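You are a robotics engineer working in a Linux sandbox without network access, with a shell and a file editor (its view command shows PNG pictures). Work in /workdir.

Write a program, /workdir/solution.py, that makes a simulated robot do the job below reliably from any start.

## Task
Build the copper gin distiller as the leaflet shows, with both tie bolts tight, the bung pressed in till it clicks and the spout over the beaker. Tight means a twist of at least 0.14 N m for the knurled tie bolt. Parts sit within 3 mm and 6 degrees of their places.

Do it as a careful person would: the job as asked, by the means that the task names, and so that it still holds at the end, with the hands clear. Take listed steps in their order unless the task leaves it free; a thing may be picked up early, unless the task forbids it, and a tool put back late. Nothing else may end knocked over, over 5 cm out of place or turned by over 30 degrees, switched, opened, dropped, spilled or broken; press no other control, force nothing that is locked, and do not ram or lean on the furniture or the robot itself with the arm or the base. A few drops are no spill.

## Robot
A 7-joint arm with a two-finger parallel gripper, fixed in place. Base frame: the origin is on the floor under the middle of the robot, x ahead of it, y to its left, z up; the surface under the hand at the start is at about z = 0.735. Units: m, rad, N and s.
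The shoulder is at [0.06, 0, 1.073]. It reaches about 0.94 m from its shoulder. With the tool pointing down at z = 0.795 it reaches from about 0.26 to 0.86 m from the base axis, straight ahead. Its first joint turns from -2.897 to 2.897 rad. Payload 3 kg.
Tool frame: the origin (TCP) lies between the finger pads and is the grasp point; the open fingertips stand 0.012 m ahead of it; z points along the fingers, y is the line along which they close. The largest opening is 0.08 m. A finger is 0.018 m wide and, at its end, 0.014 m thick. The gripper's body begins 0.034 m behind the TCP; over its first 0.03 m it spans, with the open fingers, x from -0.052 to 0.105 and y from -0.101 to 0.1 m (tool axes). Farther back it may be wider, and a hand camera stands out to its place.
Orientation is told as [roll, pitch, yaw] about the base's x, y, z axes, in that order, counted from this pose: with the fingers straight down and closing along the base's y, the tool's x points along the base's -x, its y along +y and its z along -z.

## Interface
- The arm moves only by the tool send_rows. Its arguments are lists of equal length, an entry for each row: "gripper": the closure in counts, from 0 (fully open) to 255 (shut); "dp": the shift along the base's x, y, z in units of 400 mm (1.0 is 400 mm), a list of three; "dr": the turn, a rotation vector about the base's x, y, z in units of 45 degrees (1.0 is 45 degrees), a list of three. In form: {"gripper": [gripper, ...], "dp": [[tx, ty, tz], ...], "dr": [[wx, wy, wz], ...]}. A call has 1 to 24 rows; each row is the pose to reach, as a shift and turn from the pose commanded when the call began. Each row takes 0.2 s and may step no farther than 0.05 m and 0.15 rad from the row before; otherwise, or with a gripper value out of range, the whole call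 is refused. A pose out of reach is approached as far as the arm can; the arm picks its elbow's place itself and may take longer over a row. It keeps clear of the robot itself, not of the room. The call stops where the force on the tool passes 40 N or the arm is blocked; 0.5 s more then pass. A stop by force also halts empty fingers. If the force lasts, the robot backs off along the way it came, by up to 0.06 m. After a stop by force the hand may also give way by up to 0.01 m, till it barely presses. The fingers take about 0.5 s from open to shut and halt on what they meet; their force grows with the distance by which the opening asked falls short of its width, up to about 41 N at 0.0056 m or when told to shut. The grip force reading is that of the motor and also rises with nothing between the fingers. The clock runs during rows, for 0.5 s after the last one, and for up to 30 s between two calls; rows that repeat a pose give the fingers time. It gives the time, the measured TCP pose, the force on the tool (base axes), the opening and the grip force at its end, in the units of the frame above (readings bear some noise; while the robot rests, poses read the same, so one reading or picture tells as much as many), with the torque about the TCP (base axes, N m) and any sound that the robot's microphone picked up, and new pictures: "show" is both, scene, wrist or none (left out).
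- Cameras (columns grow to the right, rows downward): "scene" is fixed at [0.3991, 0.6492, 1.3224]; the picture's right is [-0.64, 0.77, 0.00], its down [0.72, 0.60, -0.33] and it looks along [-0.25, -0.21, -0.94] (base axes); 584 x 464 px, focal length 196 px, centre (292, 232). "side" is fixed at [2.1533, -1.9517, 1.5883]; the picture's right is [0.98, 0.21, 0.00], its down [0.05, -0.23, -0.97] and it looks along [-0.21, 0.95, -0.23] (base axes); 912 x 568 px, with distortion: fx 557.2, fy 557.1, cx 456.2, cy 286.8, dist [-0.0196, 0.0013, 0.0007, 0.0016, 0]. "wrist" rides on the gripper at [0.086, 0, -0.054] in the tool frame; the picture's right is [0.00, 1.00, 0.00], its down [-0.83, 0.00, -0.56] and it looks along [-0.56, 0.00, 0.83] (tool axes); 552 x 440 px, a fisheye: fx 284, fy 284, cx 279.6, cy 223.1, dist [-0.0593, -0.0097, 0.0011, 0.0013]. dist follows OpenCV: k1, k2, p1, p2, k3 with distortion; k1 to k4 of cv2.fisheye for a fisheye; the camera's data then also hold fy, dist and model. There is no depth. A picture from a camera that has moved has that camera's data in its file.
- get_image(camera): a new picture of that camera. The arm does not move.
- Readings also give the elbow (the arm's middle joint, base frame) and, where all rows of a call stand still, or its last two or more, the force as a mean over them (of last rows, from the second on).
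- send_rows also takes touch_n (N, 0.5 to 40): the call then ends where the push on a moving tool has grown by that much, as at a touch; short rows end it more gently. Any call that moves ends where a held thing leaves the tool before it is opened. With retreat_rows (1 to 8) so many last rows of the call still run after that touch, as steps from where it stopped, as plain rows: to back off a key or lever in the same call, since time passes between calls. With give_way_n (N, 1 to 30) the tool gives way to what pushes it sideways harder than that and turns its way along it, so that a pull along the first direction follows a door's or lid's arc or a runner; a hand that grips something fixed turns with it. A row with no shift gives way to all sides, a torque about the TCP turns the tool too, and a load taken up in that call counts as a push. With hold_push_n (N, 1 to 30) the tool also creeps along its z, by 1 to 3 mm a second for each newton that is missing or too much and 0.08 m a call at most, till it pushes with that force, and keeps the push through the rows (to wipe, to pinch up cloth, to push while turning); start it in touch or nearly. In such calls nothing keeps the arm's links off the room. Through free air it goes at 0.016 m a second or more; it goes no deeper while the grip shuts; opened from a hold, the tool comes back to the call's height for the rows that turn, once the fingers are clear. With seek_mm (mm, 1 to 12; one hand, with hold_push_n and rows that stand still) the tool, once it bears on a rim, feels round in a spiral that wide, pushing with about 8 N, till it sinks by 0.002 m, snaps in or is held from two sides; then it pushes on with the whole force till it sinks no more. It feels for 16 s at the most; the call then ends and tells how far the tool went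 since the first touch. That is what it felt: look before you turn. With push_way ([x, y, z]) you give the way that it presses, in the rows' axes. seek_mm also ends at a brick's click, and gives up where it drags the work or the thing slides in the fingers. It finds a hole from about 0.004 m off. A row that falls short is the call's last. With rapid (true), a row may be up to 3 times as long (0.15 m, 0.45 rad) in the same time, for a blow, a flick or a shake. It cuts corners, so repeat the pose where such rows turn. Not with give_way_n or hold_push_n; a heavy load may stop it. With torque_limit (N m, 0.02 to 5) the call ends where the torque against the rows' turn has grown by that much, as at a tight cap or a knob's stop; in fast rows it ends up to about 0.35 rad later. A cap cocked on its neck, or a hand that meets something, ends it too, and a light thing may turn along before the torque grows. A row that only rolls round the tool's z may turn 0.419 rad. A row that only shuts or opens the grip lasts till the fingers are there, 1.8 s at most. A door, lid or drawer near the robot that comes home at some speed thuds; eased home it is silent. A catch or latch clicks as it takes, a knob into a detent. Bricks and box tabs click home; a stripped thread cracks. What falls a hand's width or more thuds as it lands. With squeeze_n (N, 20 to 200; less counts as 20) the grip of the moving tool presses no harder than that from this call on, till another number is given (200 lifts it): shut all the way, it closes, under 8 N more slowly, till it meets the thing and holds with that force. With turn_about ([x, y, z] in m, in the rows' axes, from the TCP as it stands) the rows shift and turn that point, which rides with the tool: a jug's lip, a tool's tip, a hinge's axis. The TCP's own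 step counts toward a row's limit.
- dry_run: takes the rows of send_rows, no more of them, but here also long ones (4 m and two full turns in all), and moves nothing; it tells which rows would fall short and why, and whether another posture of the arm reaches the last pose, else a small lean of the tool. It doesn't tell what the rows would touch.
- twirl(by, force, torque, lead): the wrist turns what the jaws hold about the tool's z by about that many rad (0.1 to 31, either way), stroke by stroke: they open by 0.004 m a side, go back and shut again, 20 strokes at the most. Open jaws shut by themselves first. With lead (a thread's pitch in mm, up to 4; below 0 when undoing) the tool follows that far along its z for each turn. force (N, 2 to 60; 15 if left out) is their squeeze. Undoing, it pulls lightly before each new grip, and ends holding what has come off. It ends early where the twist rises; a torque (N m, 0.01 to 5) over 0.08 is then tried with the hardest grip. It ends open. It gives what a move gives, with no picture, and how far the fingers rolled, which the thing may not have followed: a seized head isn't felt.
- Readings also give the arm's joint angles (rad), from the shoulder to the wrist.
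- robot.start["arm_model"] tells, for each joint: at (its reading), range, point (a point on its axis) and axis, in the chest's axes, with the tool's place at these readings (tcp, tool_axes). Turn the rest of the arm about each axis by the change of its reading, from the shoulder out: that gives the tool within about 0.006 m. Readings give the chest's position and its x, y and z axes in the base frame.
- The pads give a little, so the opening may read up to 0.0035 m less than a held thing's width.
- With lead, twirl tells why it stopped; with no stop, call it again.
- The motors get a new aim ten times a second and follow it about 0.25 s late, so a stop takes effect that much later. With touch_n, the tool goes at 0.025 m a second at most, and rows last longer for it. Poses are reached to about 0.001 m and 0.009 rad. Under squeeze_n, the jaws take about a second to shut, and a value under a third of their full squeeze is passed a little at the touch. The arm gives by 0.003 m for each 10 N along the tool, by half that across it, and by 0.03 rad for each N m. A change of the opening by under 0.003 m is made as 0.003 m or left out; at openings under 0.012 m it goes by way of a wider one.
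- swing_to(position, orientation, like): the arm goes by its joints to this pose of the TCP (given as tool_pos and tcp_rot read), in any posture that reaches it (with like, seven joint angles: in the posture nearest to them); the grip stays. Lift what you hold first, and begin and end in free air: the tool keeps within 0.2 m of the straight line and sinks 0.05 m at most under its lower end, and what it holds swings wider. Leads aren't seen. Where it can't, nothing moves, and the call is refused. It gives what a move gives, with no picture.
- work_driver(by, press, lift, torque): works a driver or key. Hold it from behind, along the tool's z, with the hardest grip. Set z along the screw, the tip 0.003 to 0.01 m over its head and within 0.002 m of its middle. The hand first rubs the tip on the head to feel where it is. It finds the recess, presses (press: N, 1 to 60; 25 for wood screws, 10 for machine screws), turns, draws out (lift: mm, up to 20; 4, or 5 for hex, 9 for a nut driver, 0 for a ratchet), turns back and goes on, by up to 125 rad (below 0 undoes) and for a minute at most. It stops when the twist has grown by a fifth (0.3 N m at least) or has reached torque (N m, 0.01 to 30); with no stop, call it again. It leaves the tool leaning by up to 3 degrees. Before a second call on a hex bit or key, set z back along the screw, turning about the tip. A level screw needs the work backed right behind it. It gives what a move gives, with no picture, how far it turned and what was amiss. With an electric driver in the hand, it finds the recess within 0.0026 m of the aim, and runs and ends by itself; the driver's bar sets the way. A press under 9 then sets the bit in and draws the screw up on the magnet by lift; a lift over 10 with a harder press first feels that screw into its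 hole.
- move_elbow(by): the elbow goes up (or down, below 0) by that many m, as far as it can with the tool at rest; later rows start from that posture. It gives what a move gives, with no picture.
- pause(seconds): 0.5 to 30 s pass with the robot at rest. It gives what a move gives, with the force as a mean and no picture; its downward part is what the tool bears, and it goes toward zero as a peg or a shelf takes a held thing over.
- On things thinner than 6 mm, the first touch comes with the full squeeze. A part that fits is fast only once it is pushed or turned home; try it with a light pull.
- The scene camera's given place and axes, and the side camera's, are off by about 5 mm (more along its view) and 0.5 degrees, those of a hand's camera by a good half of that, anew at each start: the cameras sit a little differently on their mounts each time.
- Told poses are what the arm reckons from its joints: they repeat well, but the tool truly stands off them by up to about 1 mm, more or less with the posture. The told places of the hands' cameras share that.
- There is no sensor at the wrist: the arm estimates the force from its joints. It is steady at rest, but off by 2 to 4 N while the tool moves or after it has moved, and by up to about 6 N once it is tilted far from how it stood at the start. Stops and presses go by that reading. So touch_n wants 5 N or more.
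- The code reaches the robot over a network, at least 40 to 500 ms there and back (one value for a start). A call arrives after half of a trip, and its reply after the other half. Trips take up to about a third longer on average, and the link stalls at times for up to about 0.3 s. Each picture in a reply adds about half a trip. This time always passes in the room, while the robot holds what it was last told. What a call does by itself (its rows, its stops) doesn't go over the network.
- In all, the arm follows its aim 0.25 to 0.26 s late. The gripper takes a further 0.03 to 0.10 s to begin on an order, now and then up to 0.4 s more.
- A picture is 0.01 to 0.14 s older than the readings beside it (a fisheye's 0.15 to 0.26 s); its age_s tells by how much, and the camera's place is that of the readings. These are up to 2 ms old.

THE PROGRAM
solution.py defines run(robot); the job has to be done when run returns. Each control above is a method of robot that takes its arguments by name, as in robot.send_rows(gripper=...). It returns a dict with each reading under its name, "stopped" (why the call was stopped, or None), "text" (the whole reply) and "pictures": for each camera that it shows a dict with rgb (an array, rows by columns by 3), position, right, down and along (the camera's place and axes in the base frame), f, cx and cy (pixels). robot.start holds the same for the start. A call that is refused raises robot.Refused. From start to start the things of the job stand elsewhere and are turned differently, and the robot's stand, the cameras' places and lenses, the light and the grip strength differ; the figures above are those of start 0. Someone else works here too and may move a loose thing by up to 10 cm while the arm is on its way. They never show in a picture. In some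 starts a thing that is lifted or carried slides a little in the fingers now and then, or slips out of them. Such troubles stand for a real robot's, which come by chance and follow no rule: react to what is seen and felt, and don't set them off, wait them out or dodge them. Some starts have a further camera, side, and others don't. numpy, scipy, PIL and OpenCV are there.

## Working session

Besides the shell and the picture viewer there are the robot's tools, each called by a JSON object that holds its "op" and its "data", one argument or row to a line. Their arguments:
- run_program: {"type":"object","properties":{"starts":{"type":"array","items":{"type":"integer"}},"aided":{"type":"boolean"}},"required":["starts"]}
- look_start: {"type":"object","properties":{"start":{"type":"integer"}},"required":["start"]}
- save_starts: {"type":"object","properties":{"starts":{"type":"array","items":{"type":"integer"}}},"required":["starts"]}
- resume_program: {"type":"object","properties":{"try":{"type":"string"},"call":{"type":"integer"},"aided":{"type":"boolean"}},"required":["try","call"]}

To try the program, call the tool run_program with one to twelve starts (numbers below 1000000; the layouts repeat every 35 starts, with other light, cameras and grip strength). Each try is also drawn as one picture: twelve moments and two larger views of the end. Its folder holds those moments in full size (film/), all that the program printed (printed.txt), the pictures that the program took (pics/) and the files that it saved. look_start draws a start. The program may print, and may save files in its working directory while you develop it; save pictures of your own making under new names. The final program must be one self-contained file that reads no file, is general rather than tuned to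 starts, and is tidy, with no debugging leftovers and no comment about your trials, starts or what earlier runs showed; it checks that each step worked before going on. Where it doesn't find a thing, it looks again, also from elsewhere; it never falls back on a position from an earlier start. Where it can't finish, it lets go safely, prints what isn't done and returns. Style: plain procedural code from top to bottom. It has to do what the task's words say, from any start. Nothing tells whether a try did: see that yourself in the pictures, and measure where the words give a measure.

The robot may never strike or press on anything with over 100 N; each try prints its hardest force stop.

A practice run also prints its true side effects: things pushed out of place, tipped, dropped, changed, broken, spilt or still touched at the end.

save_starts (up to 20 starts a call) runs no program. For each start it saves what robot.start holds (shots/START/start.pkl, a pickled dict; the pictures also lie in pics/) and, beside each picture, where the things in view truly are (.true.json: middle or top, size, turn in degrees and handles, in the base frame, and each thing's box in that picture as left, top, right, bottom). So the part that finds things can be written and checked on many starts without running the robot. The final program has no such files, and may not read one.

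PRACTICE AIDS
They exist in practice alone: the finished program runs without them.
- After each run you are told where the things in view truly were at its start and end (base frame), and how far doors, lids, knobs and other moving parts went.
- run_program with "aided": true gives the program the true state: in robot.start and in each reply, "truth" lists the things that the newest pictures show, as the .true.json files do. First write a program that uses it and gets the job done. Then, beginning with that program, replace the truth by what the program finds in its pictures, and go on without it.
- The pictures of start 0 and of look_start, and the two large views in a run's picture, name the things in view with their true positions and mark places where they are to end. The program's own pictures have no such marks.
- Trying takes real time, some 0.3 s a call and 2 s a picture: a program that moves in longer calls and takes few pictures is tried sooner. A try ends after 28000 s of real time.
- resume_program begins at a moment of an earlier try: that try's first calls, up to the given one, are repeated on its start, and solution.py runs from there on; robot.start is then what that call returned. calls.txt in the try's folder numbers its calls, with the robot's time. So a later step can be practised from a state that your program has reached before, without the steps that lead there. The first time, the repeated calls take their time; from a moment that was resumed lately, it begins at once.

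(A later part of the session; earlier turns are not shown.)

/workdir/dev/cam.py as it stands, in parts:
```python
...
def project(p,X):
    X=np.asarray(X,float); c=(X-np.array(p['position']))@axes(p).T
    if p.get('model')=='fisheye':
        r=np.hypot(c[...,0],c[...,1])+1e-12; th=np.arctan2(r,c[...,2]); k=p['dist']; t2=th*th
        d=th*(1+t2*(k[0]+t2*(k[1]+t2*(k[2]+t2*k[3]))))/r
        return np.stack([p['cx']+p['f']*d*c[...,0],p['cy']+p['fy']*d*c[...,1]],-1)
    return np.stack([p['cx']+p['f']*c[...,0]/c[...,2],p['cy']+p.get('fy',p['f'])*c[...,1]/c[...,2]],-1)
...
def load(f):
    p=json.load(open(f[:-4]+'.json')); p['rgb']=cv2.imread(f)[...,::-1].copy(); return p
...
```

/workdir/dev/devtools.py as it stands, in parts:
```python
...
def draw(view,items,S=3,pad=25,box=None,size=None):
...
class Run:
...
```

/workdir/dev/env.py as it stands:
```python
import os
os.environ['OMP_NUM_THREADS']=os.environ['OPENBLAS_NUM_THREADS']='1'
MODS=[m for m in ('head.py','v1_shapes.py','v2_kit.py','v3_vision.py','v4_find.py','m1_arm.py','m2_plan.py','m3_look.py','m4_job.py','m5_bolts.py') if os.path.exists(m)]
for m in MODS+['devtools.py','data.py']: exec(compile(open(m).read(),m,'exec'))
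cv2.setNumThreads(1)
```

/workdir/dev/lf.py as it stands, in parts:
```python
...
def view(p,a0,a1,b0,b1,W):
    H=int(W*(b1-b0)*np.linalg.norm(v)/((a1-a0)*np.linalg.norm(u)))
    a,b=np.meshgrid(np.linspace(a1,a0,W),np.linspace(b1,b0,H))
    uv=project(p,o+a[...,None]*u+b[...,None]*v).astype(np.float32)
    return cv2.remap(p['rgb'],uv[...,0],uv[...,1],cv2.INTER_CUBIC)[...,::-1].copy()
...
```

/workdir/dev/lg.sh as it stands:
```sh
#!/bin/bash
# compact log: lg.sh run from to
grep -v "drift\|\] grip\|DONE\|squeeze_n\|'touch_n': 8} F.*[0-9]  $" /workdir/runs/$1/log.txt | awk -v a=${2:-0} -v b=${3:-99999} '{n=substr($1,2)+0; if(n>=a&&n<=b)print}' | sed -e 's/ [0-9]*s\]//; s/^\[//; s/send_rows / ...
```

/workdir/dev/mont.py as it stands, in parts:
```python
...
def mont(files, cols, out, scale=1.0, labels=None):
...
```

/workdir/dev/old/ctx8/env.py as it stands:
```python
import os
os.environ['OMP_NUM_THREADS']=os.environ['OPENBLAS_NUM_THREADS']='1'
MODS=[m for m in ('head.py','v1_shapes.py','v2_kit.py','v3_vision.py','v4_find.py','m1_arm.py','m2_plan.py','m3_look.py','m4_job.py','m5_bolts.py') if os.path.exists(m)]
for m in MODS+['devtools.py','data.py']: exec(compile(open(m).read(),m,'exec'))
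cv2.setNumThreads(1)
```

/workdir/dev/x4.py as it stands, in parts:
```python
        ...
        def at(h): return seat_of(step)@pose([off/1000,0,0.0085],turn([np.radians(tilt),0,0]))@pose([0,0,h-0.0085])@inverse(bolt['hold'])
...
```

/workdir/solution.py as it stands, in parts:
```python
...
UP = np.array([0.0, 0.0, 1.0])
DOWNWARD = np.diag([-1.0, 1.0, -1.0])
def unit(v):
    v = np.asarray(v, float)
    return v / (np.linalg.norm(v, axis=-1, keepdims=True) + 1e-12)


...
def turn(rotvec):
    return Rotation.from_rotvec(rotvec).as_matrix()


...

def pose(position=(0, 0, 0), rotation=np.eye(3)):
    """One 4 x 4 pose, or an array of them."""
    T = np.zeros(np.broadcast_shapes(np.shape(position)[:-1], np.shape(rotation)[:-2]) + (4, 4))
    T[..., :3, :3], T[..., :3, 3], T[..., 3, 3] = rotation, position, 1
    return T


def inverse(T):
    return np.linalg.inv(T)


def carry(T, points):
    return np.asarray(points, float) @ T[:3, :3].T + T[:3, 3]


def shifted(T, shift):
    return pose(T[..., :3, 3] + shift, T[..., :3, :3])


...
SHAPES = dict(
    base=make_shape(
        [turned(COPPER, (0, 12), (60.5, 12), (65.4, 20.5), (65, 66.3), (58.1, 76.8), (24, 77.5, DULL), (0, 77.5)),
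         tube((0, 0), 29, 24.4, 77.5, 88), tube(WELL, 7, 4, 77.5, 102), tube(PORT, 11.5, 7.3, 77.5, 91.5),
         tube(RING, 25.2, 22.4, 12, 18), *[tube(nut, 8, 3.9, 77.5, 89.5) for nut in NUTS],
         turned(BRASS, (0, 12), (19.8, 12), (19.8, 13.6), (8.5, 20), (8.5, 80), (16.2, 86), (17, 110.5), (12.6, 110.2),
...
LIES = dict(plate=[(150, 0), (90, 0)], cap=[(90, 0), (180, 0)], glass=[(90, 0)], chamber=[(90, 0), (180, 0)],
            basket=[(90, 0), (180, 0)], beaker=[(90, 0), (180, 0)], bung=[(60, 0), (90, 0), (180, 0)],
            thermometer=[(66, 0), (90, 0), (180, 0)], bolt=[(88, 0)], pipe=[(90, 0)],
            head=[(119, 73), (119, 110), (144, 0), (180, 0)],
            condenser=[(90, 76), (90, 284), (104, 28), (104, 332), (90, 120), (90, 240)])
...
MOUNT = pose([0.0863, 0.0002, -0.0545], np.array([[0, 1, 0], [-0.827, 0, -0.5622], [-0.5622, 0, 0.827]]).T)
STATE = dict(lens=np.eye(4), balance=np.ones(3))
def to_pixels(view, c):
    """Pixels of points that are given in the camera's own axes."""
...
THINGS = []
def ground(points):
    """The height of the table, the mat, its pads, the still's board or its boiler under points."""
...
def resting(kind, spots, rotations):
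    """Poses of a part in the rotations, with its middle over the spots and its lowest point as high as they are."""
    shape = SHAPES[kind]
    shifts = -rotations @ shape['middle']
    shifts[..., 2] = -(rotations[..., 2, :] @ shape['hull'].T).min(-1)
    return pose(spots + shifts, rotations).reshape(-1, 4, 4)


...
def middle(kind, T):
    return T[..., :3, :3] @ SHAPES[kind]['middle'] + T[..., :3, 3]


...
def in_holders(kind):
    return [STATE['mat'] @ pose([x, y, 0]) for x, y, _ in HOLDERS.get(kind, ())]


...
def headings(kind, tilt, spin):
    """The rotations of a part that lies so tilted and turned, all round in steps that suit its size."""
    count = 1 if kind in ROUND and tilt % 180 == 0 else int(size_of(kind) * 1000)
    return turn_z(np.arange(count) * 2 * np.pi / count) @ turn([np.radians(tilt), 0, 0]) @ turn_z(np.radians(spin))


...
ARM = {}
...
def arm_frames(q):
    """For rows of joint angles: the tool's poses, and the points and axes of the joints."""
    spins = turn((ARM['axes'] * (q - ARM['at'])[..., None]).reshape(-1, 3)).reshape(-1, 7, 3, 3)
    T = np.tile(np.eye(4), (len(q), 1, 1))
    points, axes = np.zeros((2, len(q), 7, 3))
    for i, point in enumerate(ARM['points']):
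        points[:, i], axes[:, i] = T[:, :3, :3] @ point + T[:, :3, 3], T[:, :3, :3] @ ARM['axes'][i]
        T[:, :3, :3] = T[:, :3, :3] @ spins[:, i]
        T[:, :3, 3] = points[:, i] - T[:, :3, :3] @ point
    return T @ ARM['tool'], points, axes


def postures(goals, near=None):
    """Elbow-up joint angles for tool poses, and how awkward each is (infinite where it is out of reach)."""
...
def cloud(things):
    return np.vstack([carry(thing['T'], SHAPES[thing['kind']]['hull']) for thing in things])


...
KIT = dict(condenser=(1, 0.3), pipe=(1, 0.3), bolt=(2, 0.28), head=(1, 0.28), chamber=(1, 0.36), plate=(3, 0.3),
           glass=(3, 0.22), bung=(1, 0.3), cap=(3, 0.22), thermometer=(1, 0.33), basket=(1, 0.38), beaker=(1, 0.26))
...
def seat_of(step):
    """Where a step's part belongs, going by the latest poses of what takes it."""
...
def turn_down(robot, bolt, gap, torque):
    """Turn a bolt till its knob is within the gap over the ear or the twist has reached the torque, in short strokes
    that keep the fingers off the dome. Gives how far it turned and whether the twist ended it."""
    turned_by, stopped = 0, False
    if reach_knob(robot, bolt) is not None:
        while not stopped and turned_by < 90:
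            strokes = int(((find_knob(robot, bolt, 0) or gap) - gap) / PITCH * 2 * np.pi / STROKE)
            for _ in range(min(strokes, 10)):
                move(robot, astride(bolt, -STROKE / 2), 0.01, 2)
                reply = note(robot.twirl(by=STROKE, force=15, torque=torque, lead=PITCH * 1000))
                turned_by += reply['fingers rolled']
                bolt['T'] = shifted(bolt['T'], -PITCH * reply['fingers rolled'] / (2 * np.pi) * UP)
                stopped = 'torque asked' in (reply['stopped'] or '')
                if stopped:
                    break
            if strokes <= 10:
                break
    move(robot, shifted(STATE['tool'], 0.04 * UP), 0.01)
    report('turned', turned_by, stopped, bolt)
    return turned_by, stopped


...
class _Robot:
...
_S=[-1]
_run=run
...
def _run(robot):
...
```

```bash
cd /workdir/dev; ls ../start0/pics; cat > sim.py <<'EOF'
"""sim.py RUN START [slip rate] [seed]: smoke test of ../solution.py (a dbg build) in a crude world without physics, from RUN's survey"""
import os,sys,json,pickle
os.environ['OMP_NUM_THREADS']=os.environ['OPENBLAS_NUM_THREADS']='1'
os.makedirs(f'/tmp/sim{sys.argv[2]}',exist_ok=True); os.chdir(f'/tmp/sim{sys.argv[2]}')
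exec(compile(open('/workdir/solution.py').read(),'/workdir/solution.py','exec')); cv2.setNumThreads(1)
r=[r for r in pickle.load(open(f'/workdir/runs/{sys.argv[1]}/rec.pkl','rb'))['rec'] if r['tag']=='state'][0]
THINGS[:]=[{**t,'views':[]} for t in r['things']]; STATE.update(r['state'],balance=np.ones(3)); ARM.update(r['arm'])
W=[dict(kind=t['kind'],T=t['T'].copy()) for t in THINGS]; CAM=json.load(open('/workdir/start0/pics/000_wrist.json'))
RGB=np.array([(200,95,40),(205,160,40),(170,25,25),(235,235,235),(200,200,200),(90,90,95),(170,170,165)]); SLIP=float((sys.argv+[0])[3]); G=np.random.default_rng(int((sys.argv+[0,0])[4]))
class Sim:
    class Refused(Exception): pass
    T,q,gap,held=STATE['tool'],STATE['q'],0.08,None
    def rep(s,stopped=None,**k): return dict(t=0,ft_force=[0]*3,torque=[0]*3,tool_pos=s.T[:3,3],tcp_rot=Rotation.from_matrix(s.T[:3,:3]@DOWNWARD).as_euler('xyz'),finger_gap=s.gap,stopped=stopped,text='',**{'joint angles':s.q},**k)
    def fall(s,w,sure=False):
        k,T=w['kind'],w['T']; B=inverse(STATE['mat'])@T; s.held=None
        for H in in_holders(k):
            if np.linalg.norm((H-T)[:2,3])<0.004 and B[2,3]<0.045 and T[2,2]>0.95: w['T']=H; return
        if not sure and s.seat is not None and np.linalg.norm((s.seat-T)[:3,3])<0.02: w['T']=shifted(T,(s.seat-T)[:3,3]); return
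        R=headings(k,*([(0,0)]+LIES[k])[G.integers(1+len(LIES[k])) if (T[2,2]<0.95 or sure) and k!='bolt' else int(k=='bolt')]); R=R[G.integers(len(R))]
        for n in range(200):
            p=middle(k,T)+G.normal(size=3)*0.002*n; p[2]=ground(p[None])[0]; w['T']=resting(k,p[None],R)[0]
            if abs(p[2]-STATE['mat'][2,3])<1e-4 and cKDTree(cloud([o for o in W if o is not w])).query(cloud([w]))[0].min()>0.004: break
    seat=None
    def send_rows(s,gripper,dp,dr,**k):
        P=pose(s.T[:3,3]+0.4*np.array(dp),turn(np.array(dr)*np.pi/4)@s.T[:3,:3]); A=np.vstack([s.T[None],P]); ask=0.08*(1-gripper[0]/255)
        assert len(P)<=24 and np.linalg.norm(np.diff(A[:,:3,3],axis=0),axis=1).max()<0.05 and np.linalg.norm(Rotation.from_matrix(A[1:,:3,:3]@A[:-1,:3,:3].transpose(0,2,1)).as_rotvec(),axis=1).max()<0.15
        if s.held and ask>s.gap: s.fall(s.held)
        if not s.held and ask<0.001<s.gap:
            for w in W:
                c=carry(inverse(s.T),cloud([w])); c=c[(np.abs(c)<[0.009,s.gap/2,0.012]).all(1)]
                if len(c) and w['kind'] in KIT: s.held=w; s.gap=np.ptp(c[:,1]); s.hold=pose([0,-(c[:,1].max()+c[:,1].min())/2,0])@inverse(s.T)@w['T']; s.left=G.integers(3,25) if G.random()<SLIP else 1e9; break
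        if not s.held: s.gap=ask
        for T in P:
            s.q=postures(T[None],s.q)[0][0]; s.T=T
            if s.held:
                s.held['T']=T@s.hold; s.left-=1
                if s.left<0: s.fall(s.held,True); s.gap=0; return s.rep('the held thing left the tool')
                if 'touch_n' in k and s.seat is not None and np.linalg.norm((s.held['T']-s.seat)[:2,3])<0.01 and (s.held['T']-s.seat)[2,3]<0: return s.rep('touch')
        if k.get('touch_n',0)>=20:
            [w.update(T=shifted(w['T'],-0.007*UP)) for w in W if w['kind']=='bung']; return s.rep('touch',heard='snap')
        return s.rep()
    def swing_to(s,position,orientation,like): s.q=np.array(like); s.T=pose(position,Rotation.from_euler('xyz',orientation).as_matrix()@DOWNWARD); return s.rep()
    def twirl(s,by,torque,**k):
        w=min([w for w in W if w['kind']=='bolt'],key=lambda w:np.linalg.norm((w['T']-s.T)[:2,3])); head=[w for w in W if w['kind']=='head'][0]
        n=np.clip(((w['T']-head['T'])[2,3]+0.142)*6283,0,by); w['T']=shifted(w['T'],-n/6283*UP); return s.rep('torque asked' if n<by else None,**{'fingers rolled':n})
    def get_image(s,camera):
        told=s.T@MOUNT; C=inverse(told@STATE['lens']); im=np.full((440,552,3),130,np.uint8); polys=[]; a=np.linspace(0,2*np.pi,25)
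        for w in W:
            sh,L=SHAPES[w['kind']],C@w['T']; c=middle(w['kind'],L)
            if w['kind']!='holders' and (np.linalg.norm(c)>0.7 or c[2]<0): continue
            for x,y,pr in sh['bodies']:
                for i,(p,n) in enumerate(zip(pr,pr[1:]+pr[:1])):
                    u,v=[carry(L,np.c_[x+r*np.cos(a),y+r*np.sin(a),z+0*a]/1000) for r,z,_ in (p,n)]; Q=np.stack([u[:-1],u[1:],v[1:],v[:-1]],1)
                    N=np.cross(Q[:,2]-Q[:,0],Q[:,3]-Q[:,1]); col=(RGB[p[2]]*(0.55+0.45*(i*0.41%1))).tolist(); ok=((N*Q[:,0]).sum(1)<0)&(Q[...,2].min(1)>0.01)
                    polys+=[(np.linalg.norm(q,axis=1).mean(),uv,col) for q,uv in zip(Q[ok],to_pixels(CAM,Q[ok]))]
            for l in sh['lines'][sh['lines'][:,6]>0]:
                p,d=carry(L,l[:3]),L[:3,:3]@l[3:6]*0.002; e=unit(np.cross(d,p))*l[6]
                if p[2]>0.02: polys.append((np.linalg.norm(p),to_pixels(CAM,np.array([p-d-e,p+d-e,p+d+e,p-d+e])),RGB[0].tolist()))
        for _,uv,col in sorted(polys,key=lambda e:-e[0]): cv2.fillConvexPoly(im,np.round(uv*16).astype(np.int32),col,cv2.LINE_8,4)
        return s.rep(pictures=dict(wrist={**CAM,'rgb':im,'position':told[:3,3],'right':told[:3,0],'down':told[:3,1],'along':told[:3,2]}))
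robot=Sim(); robot.start=robot.rep(); _S[0]=int(sys.argv[2])
def learn_arm(s): pass
def survey(robot): return THINGS[0]
_cs=choose_spin
def choose_spin(thing,step):
    robot.seat=None if step['on'][0]['kind']=='sheath' else shifted(seat_of(step),step['proud']*(step['kind']!='basket')*UP); return _cs(thing,step)
if len(sys.argv)>5: exec(sys.argv[5])
_run(_Robot(robot)); print('ended',_N[0],'calls',round(_tm.process_time()),'s')
EOF
(timeout 500 python sim.py 021_start1 5 0 0 "_PLAN[5]=['nut','bolt']" 2>&1 | tail -5; grep -v "still d\|send_rows" /tmp/sim5/log.txt | cut -c1-130 | tail -22) & (timeout 500 python sim.py 021_start2 2 0 0 "_PLAN[2]=['beaker','condenser','condenser']" > /tmp/o2 2>&1 ; ) ; wait; tail -5 /tmp/o2; grep -v "still d\|send_rows\|confirm\|hold" /tmp/sim2/log.txt | cut -c1-130 | tail -22
```

```text
000_scene.json
000_scene.png
000_side.json
000_side.png
000_wrist.json
000_wrist.png
ended 169 calls 81 s
[65 0s] hold bolt 0.79 d [0.0, 0.0, -0.0] rot [-0.0, 0.0, -0.0]
[68 0s] NUT 0 -3 9.0 True
[71 0s] hold bolt 0.79 d [0.0, 0.0, -0.0] rot [-0.0, -0.0, 0.0]
[74 0s] NUT 0 6 9.0 True
[77 0s] hold bolt 0.79 d [0.0, 0.0, -0.0] rot [0.0, -0.0, 0.0]
[80 0s] NUT 0 9 9.0 True
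[83 0s] hold bolt 0.79 d [0.0, 0.0, -0.0] rot [-0.0, -0.0, -0.0]
[86 0s] NUT 0 0 9.0 True
[91 0s] TEST DROP bolt
[106 0s] REPORT found bolt 0.4275 [-66.9, -296.7, 3.3] tilt 86.2 0.2389 [-72.9, -304.8, 27.4] tilt 95.6 0.2115 [-276.2, -57.6, 20.
[119 0s] REPORT inspect bolt 0.5377 [-68.1, -299.3, 11.5] tilt 89.6 0.536 [-68.0, -299.3, 11.4] tilt 89.6 0.2705 [-53.6, -281.2, 2
[119 0s] pick_out True 24s
[119 0s] GRIP bolt 6.4 lean 75 w22 5.7s
[125 0s] confirm bolt True 0.62 d [0.1, 2.5, -0.5] [-69.8, -297.5, 9.1] tilt 88.3
[128 0s] confirm bolt True 0.65 d [-0.1, -1.7, -1.1] [-68.5, -298.7, 8.7] tilt 88.8
[136 0s] hold bolt 0.81 d [-0.4, 0.2, -2.1] rot [0.0, -1.6, -0.1]
[138 0s] hold bolt 0.8 d [-0.3, 0.0, -0.8] rot [-0.0, -0.6, -0.0]
[141 0s] REPORT bolt short 0.0185 False
[157 0s] REPORT found bolt 0.5619 [460.6, 49.4, 0.1] tilt 1.2 0.4669 [274.3, -14.9, 5.1] tilt 87.3 0.3376 [270.6, -11.0, 1.5] tilt
[169 0s] REPORT inspect bolt 0.4208 [461.7, 49.6, 0.2] tilt 1.5 0.094 [447.7, -18.4, 72.5] tilt 114.8 0.0471 [500.9, 10.1, -0.1] t
[169 0s] pick_out True 20s
[169 0s] DONE bolt
ended 285 calls 384 s
[155 0s] REPORT beaker placed 0.5927 [125.0, -51.7, 14.0] tilt 0.0 free 0.6105 [125.0, -51.5, 14.0] tilt 0.3 0.0003 0.0005
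[155 0s] DONE beaker
[155 0s] grip condenser 0.0 lean 0 w21 1.1s
[169 0s] TEST DROP condenser
[171 0s] REPORT LOST condenser [-161.1, 33.7, 55.4] tilt 20.1
[185 0s] REPORT found condenser 0.7221 [-194.8, -45.0, 20.8] tilt 90.3 0.7198 [-194.7, -45.0, 20.8] tilt 90.4 0.6137 [-194.9, -45.
[198 0s] REPORT inspect condenser 0.7747 [-195.2, -45.1, 20.0] tilt 90.1 0.7611 [-195.2, -45.1, 20.0] tilt 90.1 0.7586 [-195.2, -4
[198 0s] pick_out True 121s
[198 0s] grip condenser 4.4 lean -80 w38 1.4s
[216 0s] REPORT condenser short -0.0017 True
[219 0s] REPORT condenser placed 0.6823 [124.7, 0.1, 89.1] tilt 0.0 free 0.6895 [124.5, 0.1, 89.0] tilt 0.1 0.0007 0.0008
[219 0s] DONE condenser
[219 0s] grip condenser 0.0 lean 0 w21 1.7s
[234 0s] TEST DROP condenser
[236 0s] REPORT LOST condenser [39.1, -127.0, 45.9] tilt 20.0
[251 0s] REPORT found condenser 0.7248 [148.0, -122.4, 55.8] tilt 104.0 0.715 [147.9, -122.4, 56.4] tilt 104.2 0.7147 [147.9, -122
[264 0s] REPORT inspect condenser 0.7349 [148.1, -122.4, 55.4] tilt 104.0 0.7338 [148.1, -122.4, 55.4] tilt 104.0 0.7334 [148.1, -
[264 0s] pick_out True 131s
[264 0s] GRIP condenser 5.4 lean 110 w38 0.6s
[282 0s] REPORT condenser short -0.0002 True
[285 0s] REPORT condenser placed 0.6031 [125.0, 0.3, 89.3] tilt 0.0 free 0.5908 [125.0, 0.5, 89.4] tilt 0.1 0.0005 0.0006
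[285 0s] DONE condenser
```

{"op": "run_program", "data": {
  "starts": [5,1,9,2,3,11],
  "aided": true
}}

```text
start 5: the program ran to its end; ended at 1722 s after 771 calls; force stops 6, the hardest at 57 N; side effects: none; picture: runs/022_start5/film.png
truly, at the start (base frame, m): bubble plate middle [0.414, 0.675, 0.752], turned -146.0 degrees; bubble cap middle [0.207, 0.789, 0.752], turned 112.0 degrees; sight glass middle [0.125, 0.742, 0.757], turned -174.0 degrees; bubble plate middle [0.107, 0.481, 0.752], turned 12.0 degrees; bubble cap middle [0.225, 0.735, 0.752], turned 36.0 degrees; sight glass middle [0.193, 0.681, 0.758], turned -45.0 degrees; bubble plate middle [0.389, 0.337, 0.756], turned 148.0 degrees; bubble cap middle [0.186, 0.561, 0.752], turned -45.0 degrees; sight glass middle [0.13, 0.617, 0.758], turned -45.0 degrees; botanical chamber middle [0.639, 0.363, 0.764], turned -45.0 degrees; botanical basket middle [0.485, 0.226, 0.757], turned 50.0 degrees; distiller head middle [0.843, 0.151, 0.757], turned -50.0 degrees; condenser middle [0.584, 0.073, 0.831], turned 93.0 degrees; swan neck pipe middle [0.575, 0.2, 0.773], turned -45.0 degrees; dial thermometer middle [0.686, 0.17, 0.762], turned 6.0 degrees; receiving beaker middle [0.4, 0.182, 0.767], turned -93.0 degrees
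truly, at the end (base frame, m): bubble plate middle [0.415, 0.676, 0.752], turned -146.0 degrees; bubble cap middle [0.207, 0.789, 0.752], turned 112.0 degrees; sight glass middle [0.124, 0.742, 0.756], turned -174.0 degrees; bubble plate middle [0.106, 0.481, 0.752], turned 12.0 degrees; bubble cap middle [0.225, 0.735, 0.752], turned 36.0 degrees; sight glass middle [0.193, 0.681, 0.758], turned -45.0 degrees; bubble plate middle [0.389, 0.337, 0.756], turned 148.0 degrees; bubble cap middle [0.191, 0.58, 0.752], turned -57.0 degrees; sight glass middle [0.13, 0.617, 0.758], turned -45.0 degrees; botanical chamber middle [0.639, 0.363, 0.764], turned -45.0 degrees; botanical basket middle [0.485, 0.226, 0.757], turned 50.0 degrees; distiller head middle [0.843, 0.151, 0.757], turned -50.0 degrees; condenser middle [0.584, 0.073, 0.831], turned 93.0 degrees; swan neck pipe middle [0.575, 0.2, 0.773], turned -45.0 degrees; dial thermometer middle [0.686, 0.17, 0.762], turned 6.0 degrees; receiving beaker middle [0.4, 0.181, 0.767], turned -93.0 degrees

start 1: the program ran to its end; ended at 1290 s after 619 calls; force stops 0; side effects: none; picture: runs/022_start1/film.png
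truly, at the start (base frame, m): bubble plate middle [0.551, 0.532, 0.747], turned -125.0 degrees; bubble cap middle [0.161, 0.636, 0.752], turned -15.0 degrees; sight glass middle [0.151, 0.79, 0.758], turned 115.0 degrees; bubble plate middle [0.236, 0.568, 0.763], turned -45.0 degrees; bubble cap middle [0.159, 0.531, 0.752], turned 93.0 degrees; sight glass middle [0.122, 0.681, 0.758], turned -45.0 degrees; bubble plate middle [0.369, 0.293, 0.756], turned 64.0 degrees; bubble cap middle [0.115, 0.561, 0.752], turned -45.0 degrees; sight glass middle [0.059, 0.617, 0.758], turned -45.0 degrees; botanical chamber middle [0.568, 0.363, 0.764], turned -45.0 degrees; botanical basket middle [0.292, 0.405, 0.757], turned -133.0 degrees; distiller head middle [0.59, 0.23, 0.766], turned -145.0 degrees; condenser middle [0.669, 0.124, 0.831], turned -85.0 degrees; swan neck pipe middle [0.504, 0.2, 0.773], turned -45.0 degrees; dial thermometer middle [0.784, 0.148, 0.753], turned 105.0 degrees; receiving beaker middle [0.325, 0.232, 0.771], turned 43.0 degrees
truly, at the end (base frame, m): bubble plate middle [0.551, 0.532, 0.747], turned -125.0 degrees; bubble cap middle [0.161, 0.636, 0.752], turned -15.0 degrees; sight glass middle [0.151, 0.79, 0.758], turned 115.0 degrees; bubble plate middle [0.236, 0.568, 0.763], turned -45.0 degrees; bubble cap middle [0.159, 0.531, 0.752], turned 93.0 degrees; sight glass middle [0.127, 0.678, 0.758], turned -43.0 degrees; bubble plate middle [0.369, 0.293, 0.756], turned 64.0 degrees; bubble cap middle [0.115, 0.561, 0.752], turned -45.0 degrees; sight glass middle [0.059, 0.617, 0.758], turned -45.0 degrees; botanical chamber middle [0.568, 0.363, 0.764], turned -45.0 degrees; botanical basket middle [0.292, 0.405, 0.757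], turned -133.0 degrees; distiller head middle [0.593, 0.234, 0.766], turned -144.0 degrees; condenser middle [0.669, 0.124, 0.831], turned -85.0 degrees; swan neck pipe middle [0.505, 0.201, 0.773], turned -45.0 degrees; dial thermometer middle [0.784, 0.148, 0.753], turned 105.0 degrees; receiving beaker middle [0.325, 0.232, 0.771], turned 43.0 degrees

start 9: the program ran to its end; ended at 912 s after 425 calls; force stops 0; side effects: none; picture: runs/022_start9/film.png
truly, at the start (base frame, m): bubble plate middle [0.597, 0.336, 0.758], turned 105.0 degrees; bubble cap middle [0.464, 0.577, 0.752], turned -63.0 degrees; sight glass middle [0.539, 0.576, 0.758], turned -165.0 degrees; bubble plate middle [0.473, 0.324, 0.763], turned 115.0 degrees; bubble cap middle [0.551, 0.425, 0.752], turned 89.0 degrees; sight glass middle [0.493, 0.453, 0.758], turned 5.0 degrees; bubble plate middle [0.28, 0.422, 0.756], turned -70.0 degrees; bubble cap middle [0.378, 0.415, 0.752], turned -90.0 degrees; sight glass middle [0.378, 0.495, 0.758], turned -90.0 degrees; botanical chamber middle [0.558, -0.045, 0.764], turned -90.0 degrees; botanical basket middle [0.393, 0.171, 0.757], turned -176.0 degrees; distiller head middle [0.56, -0.138, 0.766], turned 71.0 degrees; condenser middle [0.339, -0.193, 0.831], turned 11.0 degrees; swan neck pipe middle [0.398, -0.115, 0.773], turned -90.0 degrees; dial thermometer middle [0.44, -0.322, 0.753], turned -59.0 degrees; receiving beaker middle [0.35, 0.019, 0.771], turned 11.0 degrees
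truly, at the end (base frame, m): bubble plate middle [0.597, 0.336, 0.758], turned 105.0 degrees; bubble cap middle [0.464, 0.577, 0.752], turned -63.0 degrees; sight glass middle [0.539, 0.576, 0.758], turned -165.0 degrees; bubble plate middle [0.473, 0.324, 0.763], turned 115.0 degrees; bubble cap middle [0.551, 0.425, 0.752], turned 89.0 degrees; sight glass middle [0.493, 0.453, 0.758], turned 5.0 degrees; bubble plate middle [0.28, 0.422, 0.756], turned -70.0 degrees; bubble cap middle [0.378, 0.415, 0.752], turned -90.0 degrees; sight glass middle [0.378, 0.495, 0.758], turned -90.0 degrees; botanical chamber middle [0.558, -0.045, 0.764], turned -90.0 degrees; botanical basket middle [0.393, 0.171, 0.757], turned -176.0 degrees; distiller head middle [0.56, -0.138, 0.766], turned 71.0 degrees; condenser middle [0.339, -0.193, 0.831], turned 11.0 degrees; swan neck pipe middle [0.398, -0.115, 0.773], turned -90.0 degrees; dial thermometer middle [0.44, -0.322, 0.753], turned -59.0 degrees; receiving beaker middle [0.506, -0.05, 0.764], turned -11.0 degrees

start 2: the program ran to its end; ended at 2929 s after 1136 calls; force stops 0; side effects: none; picture: runs/022_start2/film.png
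truly, at the start (base frame, m): bubble plate middle [0.232, 0.564, 0.757], turned -54.0 degrees; bubble cap middle [0.115, 0.571, 0.752], turned 14.0 degrees; sight glass middle [0.034, 0.731, 0.755], turned 117.0 degrees; bubble plate middle [-0.024, 0.475, 0.753], turned -75.0 degrees; bubble cap middle [0.141, 0.617, 0.752], turned 47.0 degrees; sight glass middle [0.113, 0.679, 0.758], turned 10.0 degrees; bubble plate middle [0.155, 0.444, 0.76], turned -45.0 degrees; bubble cap middle [0.08, 0.525, 0.752], turned -45.0 degrees; sight glass middle [0.023, 0.582, 0.758], turned -45.0 degrees; botanical chamber middle [0.499, 0.28, 0.764], turned 68.0 degrees; botanical basket middle [0.281, 0.267, 0.757], turned -90.0 degrees; distiller head middle [0.575, 0.243, 0.766], turned -45.0 degrees; condenser middle [0.576, 0.054, 0.831], turned 148.0 degrees; swan neck pipe middle [0.469, 0.165, 0.773], turned -45.0 degrees; dial thermometer middle [0.387, 0.101, 0.762], turned -36.0 degrees; receiving beaker middle [0.3, 0.17, 0.771], turned 168.0 degrees
truly, at the end (base frame, m): bubble plate middle [0.232, 0.564, 0.757], turned -54.0 degrees; bubble cap middle [0.115, 0.571, 0.752], turned 14.0 degrees; sight glass middle [0.034, 0.732, 0.755], turned 117.0 degrees; bubble plate middle [-0.024, 0.475, 0.753], turned -76.0 degrees; bubble cap middle [0.141, 0.617, 0.752], turned 47.0 degrees; sight glass middle [0.113, 0.679, 0.758], turned 10.0 degrees; bubble plate middle [0.138, 0.422, 0.756], turned -36.0 degrees; bubble cap middle [0.08, 0.525, 0.752], turned -45.0 degrees; sight glass middle [0.024, 0.582, 0.758], turned -45.0 degrees; botanical chamber middle [0.611, 0.085, 0.764], turned 66.0 degrees; botanical basket middle [0.293, 0.243, 0.757], turned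 -79.0 degrees; distiller head middle [0.572, 0.251, 0.766], turned -81.0 degrees; condenser middle [0.286, 0.341, 0.764], turned -29.0 degrees; swan neck pipe middle [0.466, 0.162, 0.773], turned -45.0 degrees; dial thermometer middle [0.387, 0.101, 0.762], turned -36.0 degrees; receiving beaker middle [0.3, 0.17, 0.771], turned 168.0 degrees

start 3: the program ran to its end; ended at 4899 s after 2896 calls; force stops 0; side effects: none; picture: runs/022_start3/film.png
truly, at the start (base frame, m): bubble plate middle [0.608, 0.385, 0.763], turned -90.0 degrees; bubble cap middle [0.521, 0.457, 0.752], turned -35.0 degrees; sight glass middle [0.556, 0.638, 0.756], turned -122.0 degrees; bubble plate middle [0.518, 0.385, 0.763], turned -90.0 degrees; bubble cap middle [0.591, 0.566, 0.752], turned -149.0 degrees; sight glass middle [0.52, 0.525, 0.758], turned -176.0 degrees; bubble plate middle [0.318, 0.526, 0.753], turned 37.0 degrees; bubble cap middle [0.428, 0.465, 0.752], turned -90.0 degrees; sight glass middle [0.428, 0.545, 0.758], turned -90.0 degrees; botanical chamber middle [0.69, -0.029, 0.755], turned 97.0 degrees; botanical basket middle [0.424, 0.209, 0.757], turned -10.0 degrees; distiller head middle [0.554, -0.153, 0.766], turned -169.0 degrees; condenser middle [0.43, -0.228, 0.831], turned -150.0 degrees; swan neck pipe middle [0.448, -0.065, 0.773], turned -90.0 degrees; dial thermometer middle [0.568, -0.304, 0.753], turned 60.0 degrees; receiving beaker middle [0.44, 0.041, 0.771], turned -84.0 degrees
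truly, at the end (base frame, m): bubble plate middle [0.574, 0.239, 0.84], turned -163.0 degrees; bubble cap middle [0.574, 0.24, 0.849], turned -180.0 degrees; sight glass middle [0.556, 0.642, 0.755], turned -121.0 degrees; bubble plate middle [0.548, 0.381, 0.76], turned -90.0 degrees; bubble cap middle [0.413, 0.469, 0.752], turned 145.0 degrees; sight glass middle [0.574, 0.239, 0.851], turned -105.0 degrees; bubble plate middle [0.312, 0.526, 0.752], turned 35.0 degrees; bubble cap middle [0.915, 0.266, 0.746], turned -137.0 degrees; sight glass middle [0.428, 0.545, 0.758], turned -90.0 degrees; botanical chamber middle [0.69, -0.029, 0.755], turned 97.0 degrees; botanical basket middle [0.424, 0.209, 0.757], turned -10.0 degrees; distiller head middle [0.554, -0.153, 0.766], turned -169.0 degrees; condenser middle [0.43, -0.228, 0.831], turned -150.0 degrees; swan neck pipe middle [0.448, -0.065, 0.773], turned -90.0 degrees; dial thermometer middle [0.568, -0.304, 0.753], turned 60.0 degrees; receiving beaker middle [0.44, 0.041, 0.771], turned -84.0 degrees

start 11: the program ran to its end; ended at 3120 s after 1399 calls; force stops 0; side effects: none; picture: runs/022_start11/film.png
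truly, at the start (base frame, m): bubble plate middle [0.342, 0.671, 0.754], turned 53.0 degrees; bubble cap middle [0.081, 0.73, 0.752], turned 127.0 degrees; sight glass middle [0.149, 0.776, 0.758], turned 164.0 degrees; bubble plate middle [0.062, 0.482, 0.756], turned 4.0 degrees; bubble cap middle [0.165, 0.585, 0.752], turned -46.0 degrees; sight glass middle [0.122, 0.681, 0.758], turned -45.0 degrees; bubble plate middle [0.182, 0.412, 0.76], turned 41.0 degrees; bubble cap middle [0.115, 0.561, 0.752], turned -45.0 degrees; sight glass middle [0.059, 0.617, 0.758], turned -45.0 degrees; botanical chamber middle [0.699, 0.348, 0.755], turned 123.0 degrees; botanical basket middle [0.411, 0.283, 0.757], turned -27.0 degrees; distiller head middle [0.61, 0.278, 0.766], turned -45.0 degrees; condenser middle [0.541, 0.058, 0.831], turned -137.0 degrees; swan neck pipe middle [0.504, 0.2, 0.773], turned -45.0 degrees; dial thermometer middle [0.471, 0.172, 0.762], turned 89.0 degrees; receiving beaker middle [0.265, 0.433, 0.771], turned -152.0 degrees
truly, at the end (base frame, m): bubble plate middle [0.342, 0.671, 0.753], turned 53.0 degrees; bubble cap middle [0.081, 0.73, 0.752], turned 127.0 degrees; sight glass middle [0.377, 0.505, 0.851], turned 109.0 degrees; bubble plate middle [0.062, 0.482, 0.756], turned 4.0 degrees; bubble cap middle [0.165, 0.585, 0.752], turned -46.0 degrees; sight glass middle [0.121, 0.683, 0.758], turned -45.0 degrees; bubble plate middle [0.377, 0.504, 0.84], turned 66.0 degrees; bubble cap middle [0.115, 0.561, 0.752], turned -45.0 degrees; sight glass middle [0.053, 0.618, 0.758], turned -45.0 degrees; botanical chamber middle [0.378, 0.505, 0.881], turned -120.0 degrees; botanical basket middle [0.374, 0.281, 0.757], turned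 -65.0 degrees; distiller head middle [0.378, 0.504, 0.919], turned -45.0 degrees; condenser middle [0.541, 0.058, 0.831], turned -137.0 degrees; swan neck pipe middle [0.504, 0.2, 0.773], turned -45.0 degrees; dial thermometer middle [0.471, 0.172, 0.762], turned 89.0 degrees; receiving beaker middle [0.265, 0.433, 0.771], turned -152.0 degrees
```

```bash
cd /workdir/dev
grep NUT ../runs/022_start5/log.txt | cut -d' ' -f3- | tr '\n' ';'; echo; cat > lq.sh <<'EOF'
#!/bin/bash
./lg.sh $1 ${2:-0} ${3:-99999} 400 | grep -v " still d\| hold \|confirm .* True\|touch_n.*[0-9] *$\| placed \|stock\|pick_out True\|GRIP .* inf\| found \|LOST\|travel True" | sed 's/\(inspect [a-z]* [^t]*tilt [0-9.]* [0-9.]*\).*/\1/; s/ (the readings.*//; s/the force on the tool passed its //' | cut -c1-${4:-130}
EOF
./lq.sh 022_start5 160 | grep -v "short.*True" | head -70
```

```text
NUT 0 0 8.7 True;NUT 1 0 8.9 True;NUT 2 0 8.9 True;NUT 3 0 10.5 True;NUT 5 0 9.0 True;NUT 0 1.5 8.2 True;NUT 0 -1.5 10.2 True;NUT 0 3 9.1 True;NUT 0 -3 8.0 True;NUT 0 6 6.7 True;NUT 0 9 9.0 True;NUT 0 0 8.9 True;
184 inspect bolt 0.1078 [3.2,-90.3,21.1] tilt 89.1 0.1054
184 pick_out False 23s
225 inspect bolt 0.3626 [298.2,3.5,2.8] tilt 81.7 0.3379
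225 PINCH bolt 13.0 w6 1.0s [2.1,5.5,109.7] 21
245 set down bolt True [155.5,-74.7,4.4] tilt 81.0
274 inspect bolt 0.3989 [153.3,-72.9,13.5] tilt 90.5 0.3943
274 PINCH bolt 8.4 w6 1.1s [-0.0,2.0,99.8] 1
292 set down bolt True [195.8,-86.0,3.7] tilt 80.4
322 inspect bolt 0.3707 [197.3,-87.5,2.9] tilt 86.8 0.3314
322 GRIP bolt 6.8 lean 75 w22 2.3s
358 bolt short 0.0187 False
388 inspect bolt 0.334 [460.0,51.3,-0.5] tilt 1.2 0.0898
403 TEST DROP bolt
433 inspect bolt 0.3602 [-72.4,-105.0,5.8] tilt 87.6 0.3575
433 GRIP bolt 5.1 lean 75 w22 5.5s
511 set down bolt True [255.9,-125.3,21.1] tilt 79.4
543 inspect bolt 0.35 [257.3,-123.9,2.6] tilt 86.6 0.3467
543 GRIP bolt 6.2 lean 75 w22 3.8s
552 {} F [-2.0,-1.9,3.7] gap 0.0335 [339.9,39.6,85.4] tilt 0.0 stopped in row 3: limit at 55 N
554 TAKE FAILED
582 inspect bolt 0.3619 [257.5,-122.8,3.1] tilt 86.9 0.3599
582 GRIP bolt 6.6 lean 75 w22 3.5s
591 {} F [-1.9,-0.1,1.1] gap 0.0335 [340.6,40.9,85.2] tilt 0.0 stopped in row 3: limit at 57 N
593 TAKE FAILED
620 inspect bolt 0.3529 [256.8,-122.9,2.7] tilt 86.6 0.3527
620 GRIP bolt 6.4 lean 75 w22 3.9s
628 {} F [-0.7,-0.4,0.5] gap 0.0335 [339.6,40.6,85.5] tilt 0.0 stopped in row 3: limit at 56 N
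630 TAKE FAILED
657 inspect bolt 0.3496 [257.4,-123.3,2.2] tilt 86.6 0.3355
657 GRIP bolt 6.1 lean 75 w22 4.2s
666 {} F [-1.6,0.3,0.8] gap 0.0335 [339.9,40.4,85.8] tilt 0.0 stopped in row 3: limit at 56 N
668 TAKE FAILED
696 inspect bolt 0.3523 [257.4,-123.4,2.2] tilt 86.5 0.3245
696 GRIP bolt 6.2 lean 75 w22 4.0s
705 {} F [-1.1,1.1,3.8] gap 0.0335 [340.7,40.1,85.5] tilt 0.0 stopped in row 3: limit at 53 N
707 TAKE FAILED
734 inspect bolt 0.37 [256.9,-123.2,2.4] tilt 86.5 0.3634
734 GRIP bolt 6.2 lean 75 w22 3.1s
742 {} F [-1.5,0.6,2.0] gap 0.0335 [339.8,40.3,85.5] tilt 0.0 stopped in row 3: limit at 57 N
744 TAKE FAILED
771 inspect bolt 0.3671 [257.6,-123.3,2.6] tilt 86.8 0.3584
771 END cpu 649.576736208
```

```bash
cd /workdir/dev; grep "NUT\|hold bolt" ../runs/022_start5/log.txt | head -26 | sed 's/ [0-9]*s\]//; s/ rot.*//' | tr '\n' ';'; cat > tmp.py <<'EOF'
exec(open('env.py').read())
R=Run('022_start5'); R.load([r for r in R.rec if r['tag']=='state'][0])
import re
calls=[int(l[1:].split()[0])+1 for l in open(R.dir+'/log.txt') if 'NUT' in l]; ims=[]
for c in [calls[i] for i in (0,4,7,8,9,10)]:
    v=R.view(c,0.022); uv=project(v,carry(STATE['mat'],[[0,-.046,.0895]]))[0].astype(int); ims.append(draw(v,[],box=np.r_[uv-28,uv+28],S=4))
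mont(ims,6,'m1.png')
EOF
python tmp.py
```

```text
[79 hold bolt 0.51 d [0.0, 0.0, 0.5];[81 hold bolt 0.47 d [-0.0, 0.0, -0.0];[84 NUT 0 0 8.7 True;[87 hold bolt 0.44 d [0.0, 0.0, 0.3];[90 NUT 1 0 8.9 True;[93 hold bolt 0.49 d [-0.0, 0.0, 0.3];[96 NUT 2 0 8.9 True;[99 hold bolt 0.54 d [0.0, 0.0, 0.1];[102 NUT 3 0 10.5 True;[105 hold bolt 0.54 d [0.0, 0.0, -0.2];[108 NUT 5 0 9.0 True;[111 hold bolt 0.53 d [-0.0, 0.0, 0.3];[114 NUT 0 1.5 8.2 True;[117 hold bolt 0.5 d [0.0, 0.0, 0.2];[120 NUT 0 -1.5 10.2 True;[123 hold bolt 0.42 d [0.0, 0.0, 0.1];[126 NUT 0 3 9.1 True;[129 hold bolt 0.52 d [0.1, 0.2, 2.1];[132 NUT 0 -3 8.0 True;[135 hold bolt 0.53 d [-0.0, -0.0, -0.6];[138 NUT 0 6 6.7 True;[141 hold bolt 0.53 d [-0.0, 0.0, -0.5];[144 NUT 0 9 9.0 True;[147 hold bolt 0.47 d [0.0, 0.0, -0.1];[150 NUT 0 0 8.9 True;[337 hold bolt 0.69 d [-0.8, 0.1, -1.9];
```

View /workdir/dev/m1.png

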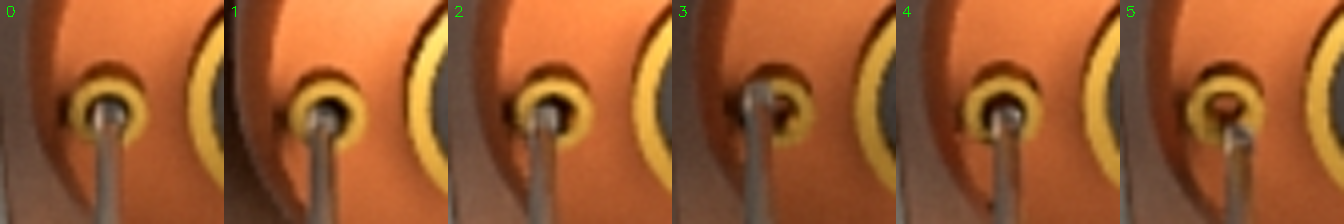

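```bash
cd /workdir/dev; ./lg.sh 022_start5 322 470 | grep "hold\|short" | sed 's/hold bolt [0-9.]* d//; s/bolt short//' | tr '\n' ';' | cut -c1-1500; echo; ./lq.sh 022_start1 70 | grep -v "short.*True" | head -50
```

```text
337  [-0.8,0.1,-1.9] rot [0.0,-1.5,-0.1];339  [-0.5,0.2,-0.9] rot [0.0,-0.8,-0.1];341  0.0482 True;343  [-0.5,0.8,-1.1] rot [0.0,-0.8,-0.3];345  0.0481 True;347  [-0.7,0.0,-1.0] rot [0.0,-0.8,-0.0];349  0.0475 True;351  [-0.6,1.2,-0.8] rot [0.0,-0.7,-0.9];353  0.0471 True;355  [0.4,-0.7,-1.3] rot [-0.0,-1.0,0.6];358  0.0187 False;447  [-0.9,-0.1,-1.9] rot [0.0,-1.5,0.1];449  [-0.7,0.3,-0.9] rot [0.0,-0.8,-0.2];451  0.0485 True;453  [-0.6,0.1,-1.0] rot [-0.0,-0.7,0.1];455  0.0479 True;457  [-0.5,0.7,-1.2] rot [-0.0,-0.9,-0.5];459  0.0474 True;461  [0.0,0.4,-0.5] rot [0.0,-0.4,-0.3];463  0.0476 True;465  [-0.3,-0.2,-0.8] rot [-0.0,-0.7,0.1];467  0.0433 True;469  [-0.1,0.1,-0.6] rot [0.0,-0.5,-0.1];

79 TEST DROP bolt
109 inspect bolt 0.1215 [-400.3,83.9,-2.1] tilt 85.5 0.1061
122 inspect bolt 0.1175 [-394.8,-229.5,-4.1] tilt 82.8 0.11
122 pick_out False 34s
165 inspect bolt 0.3426 [-524.4,-106.6,-6.7] tilt 83.2 0.3129
215 bolt short 0.0186 False
217 {} F [-2.8,-0.5,-0.6] gap 0.0304 {'out of reach,approached as far as the arm can': 'row 3 (row 3: the arm is stretched; short 
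244 inspect bolt 0.3416 [460.6,49.6,-0.7] tilt 1.5 0.2931
258 TEST DROP bolt
289 inspect bolt 0.3779 [194.7,-76.2,-0.2] tilt 86.0 0.3751
289 PINCH bolt 16.0 w16 0.7s [-7.3,17.3,160.7] 1
297 confirm bolt False 0.26 d [0.0,0.0,0.0] [194.0,-74.5,-2.1] tilt 85.0
298 TAKE FAILED
324 inspect bolt 0.3962 [194.8,-77.0,0.2] tilt 86.2 0.3556
324 PINCH bolt 16.1 w16 0.8s [-7.3,17.3,160.7] 1
332 confirm bolt False 0.28 d [0.0,0.0,0.0] [194.7,-76.1,0.4] tilt 86.5
333 TAKE FAILED
360 inspect bolt 0.3842 [195.1,-77.0,0.2] tilt 86.2 0.3827
360 PINCH bolt 16.1 w16 0.9s [-7.3,17.3,160.7] 1
368 confirm bolt False 0.26 d [0.0,0.0,0.0] [194.9,-76.0,-0.0] tilt 86.2
369 TAKE FAILED
395 inspect bolt 0.4028 [194.9,-76.3,0.5] tilt 86.3 0.3892
395 PINCH bolt 16.0 w16 1.0s [-7.3,17.3,160.7] 1
413 set down bolt True [379.0,-90.4,3.5] tilt 86.5
443 inspect bolt 0.3562 [380.4,-93.6,4.0] tilt 87.1 0.3309
443 GRIP bolt 6.0 lean 75 w22 2.9s
482 bolt short 0.0188 False
484 {} F [-1.8,-0.3,0.7] gap 0.0301 {'out of reach,approached as far as the arm can': 'row 3 (row 3: the arm is stretched; short b
511 inspect bolt 0.3223 [368.5,268.0,-7.0] tilt 86.8 0.3115
511 GRIP bolt 7.6 lean 75 w22 0.8s
520 TAKE FAILED
546 inspect bolt 0.3371 [367.3,268.0,-9.6] tilt 85.9 0.3293
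546 GRIP bolt 7.7 lean 75 w22 0.7s
555 TAKE FAILED
581 inspect bolt 0.3303 [368.1,268.0,-7.4] tilt 86.7 0.2942
581 GRIP bolt 7.4 lean 75 w22 1.0s
590 TAKE FAILED
619 inspect bolt 0.2924 [493.6,-11.2,3.6] tilt 90.6 0.2737
619 PINCH bolt inf w6 0.8s [0.1,1.4,49.0] 55
619 END cpu 601.530671496
```

```bash
cd /workdir/dev; cat > tmp.py <<'EOF'
exec(open('env.py').read())
ims=[]
for run,cs in (('022_start5',(337,347,355,447,469,490)),('022_start1',(0,1,-1))):
    R=Run(run); R.load([r for r in R.rec if r['tag']=='state'][0]); st=[r['call'] for r in R.rec if r['tag']=='still']
    if run.endswith('1'): a=[c for c in st if c<220]; b=[c for c in st if 440<c<490]; cs=[a[0],a[len(a)//2],a[-1],b[0],b[len(b)//2],b[-1]]; print(cs)
    for c in cs:
        c=min(st,key=lambda x:abs(x-c)); v=R.at(c); t=[t for t in THINGS if t['kind']=='bolt' and 'hold' in t][-1]
        im=draw(v,[],box=[245,315,315,425],S=3); uv=(project(v,t['T'][None,:3,3])[0]-[245,315]+.5)*3; cv2.circle(im,tuple(uv.astype(int).tolist()),2,(0,255,0),-1); ims.append(im)
mont(ims,6,'m1.png')
EOF
python tmp.py
```

```text
[182, 196, 212, 457, 467, 479]
```

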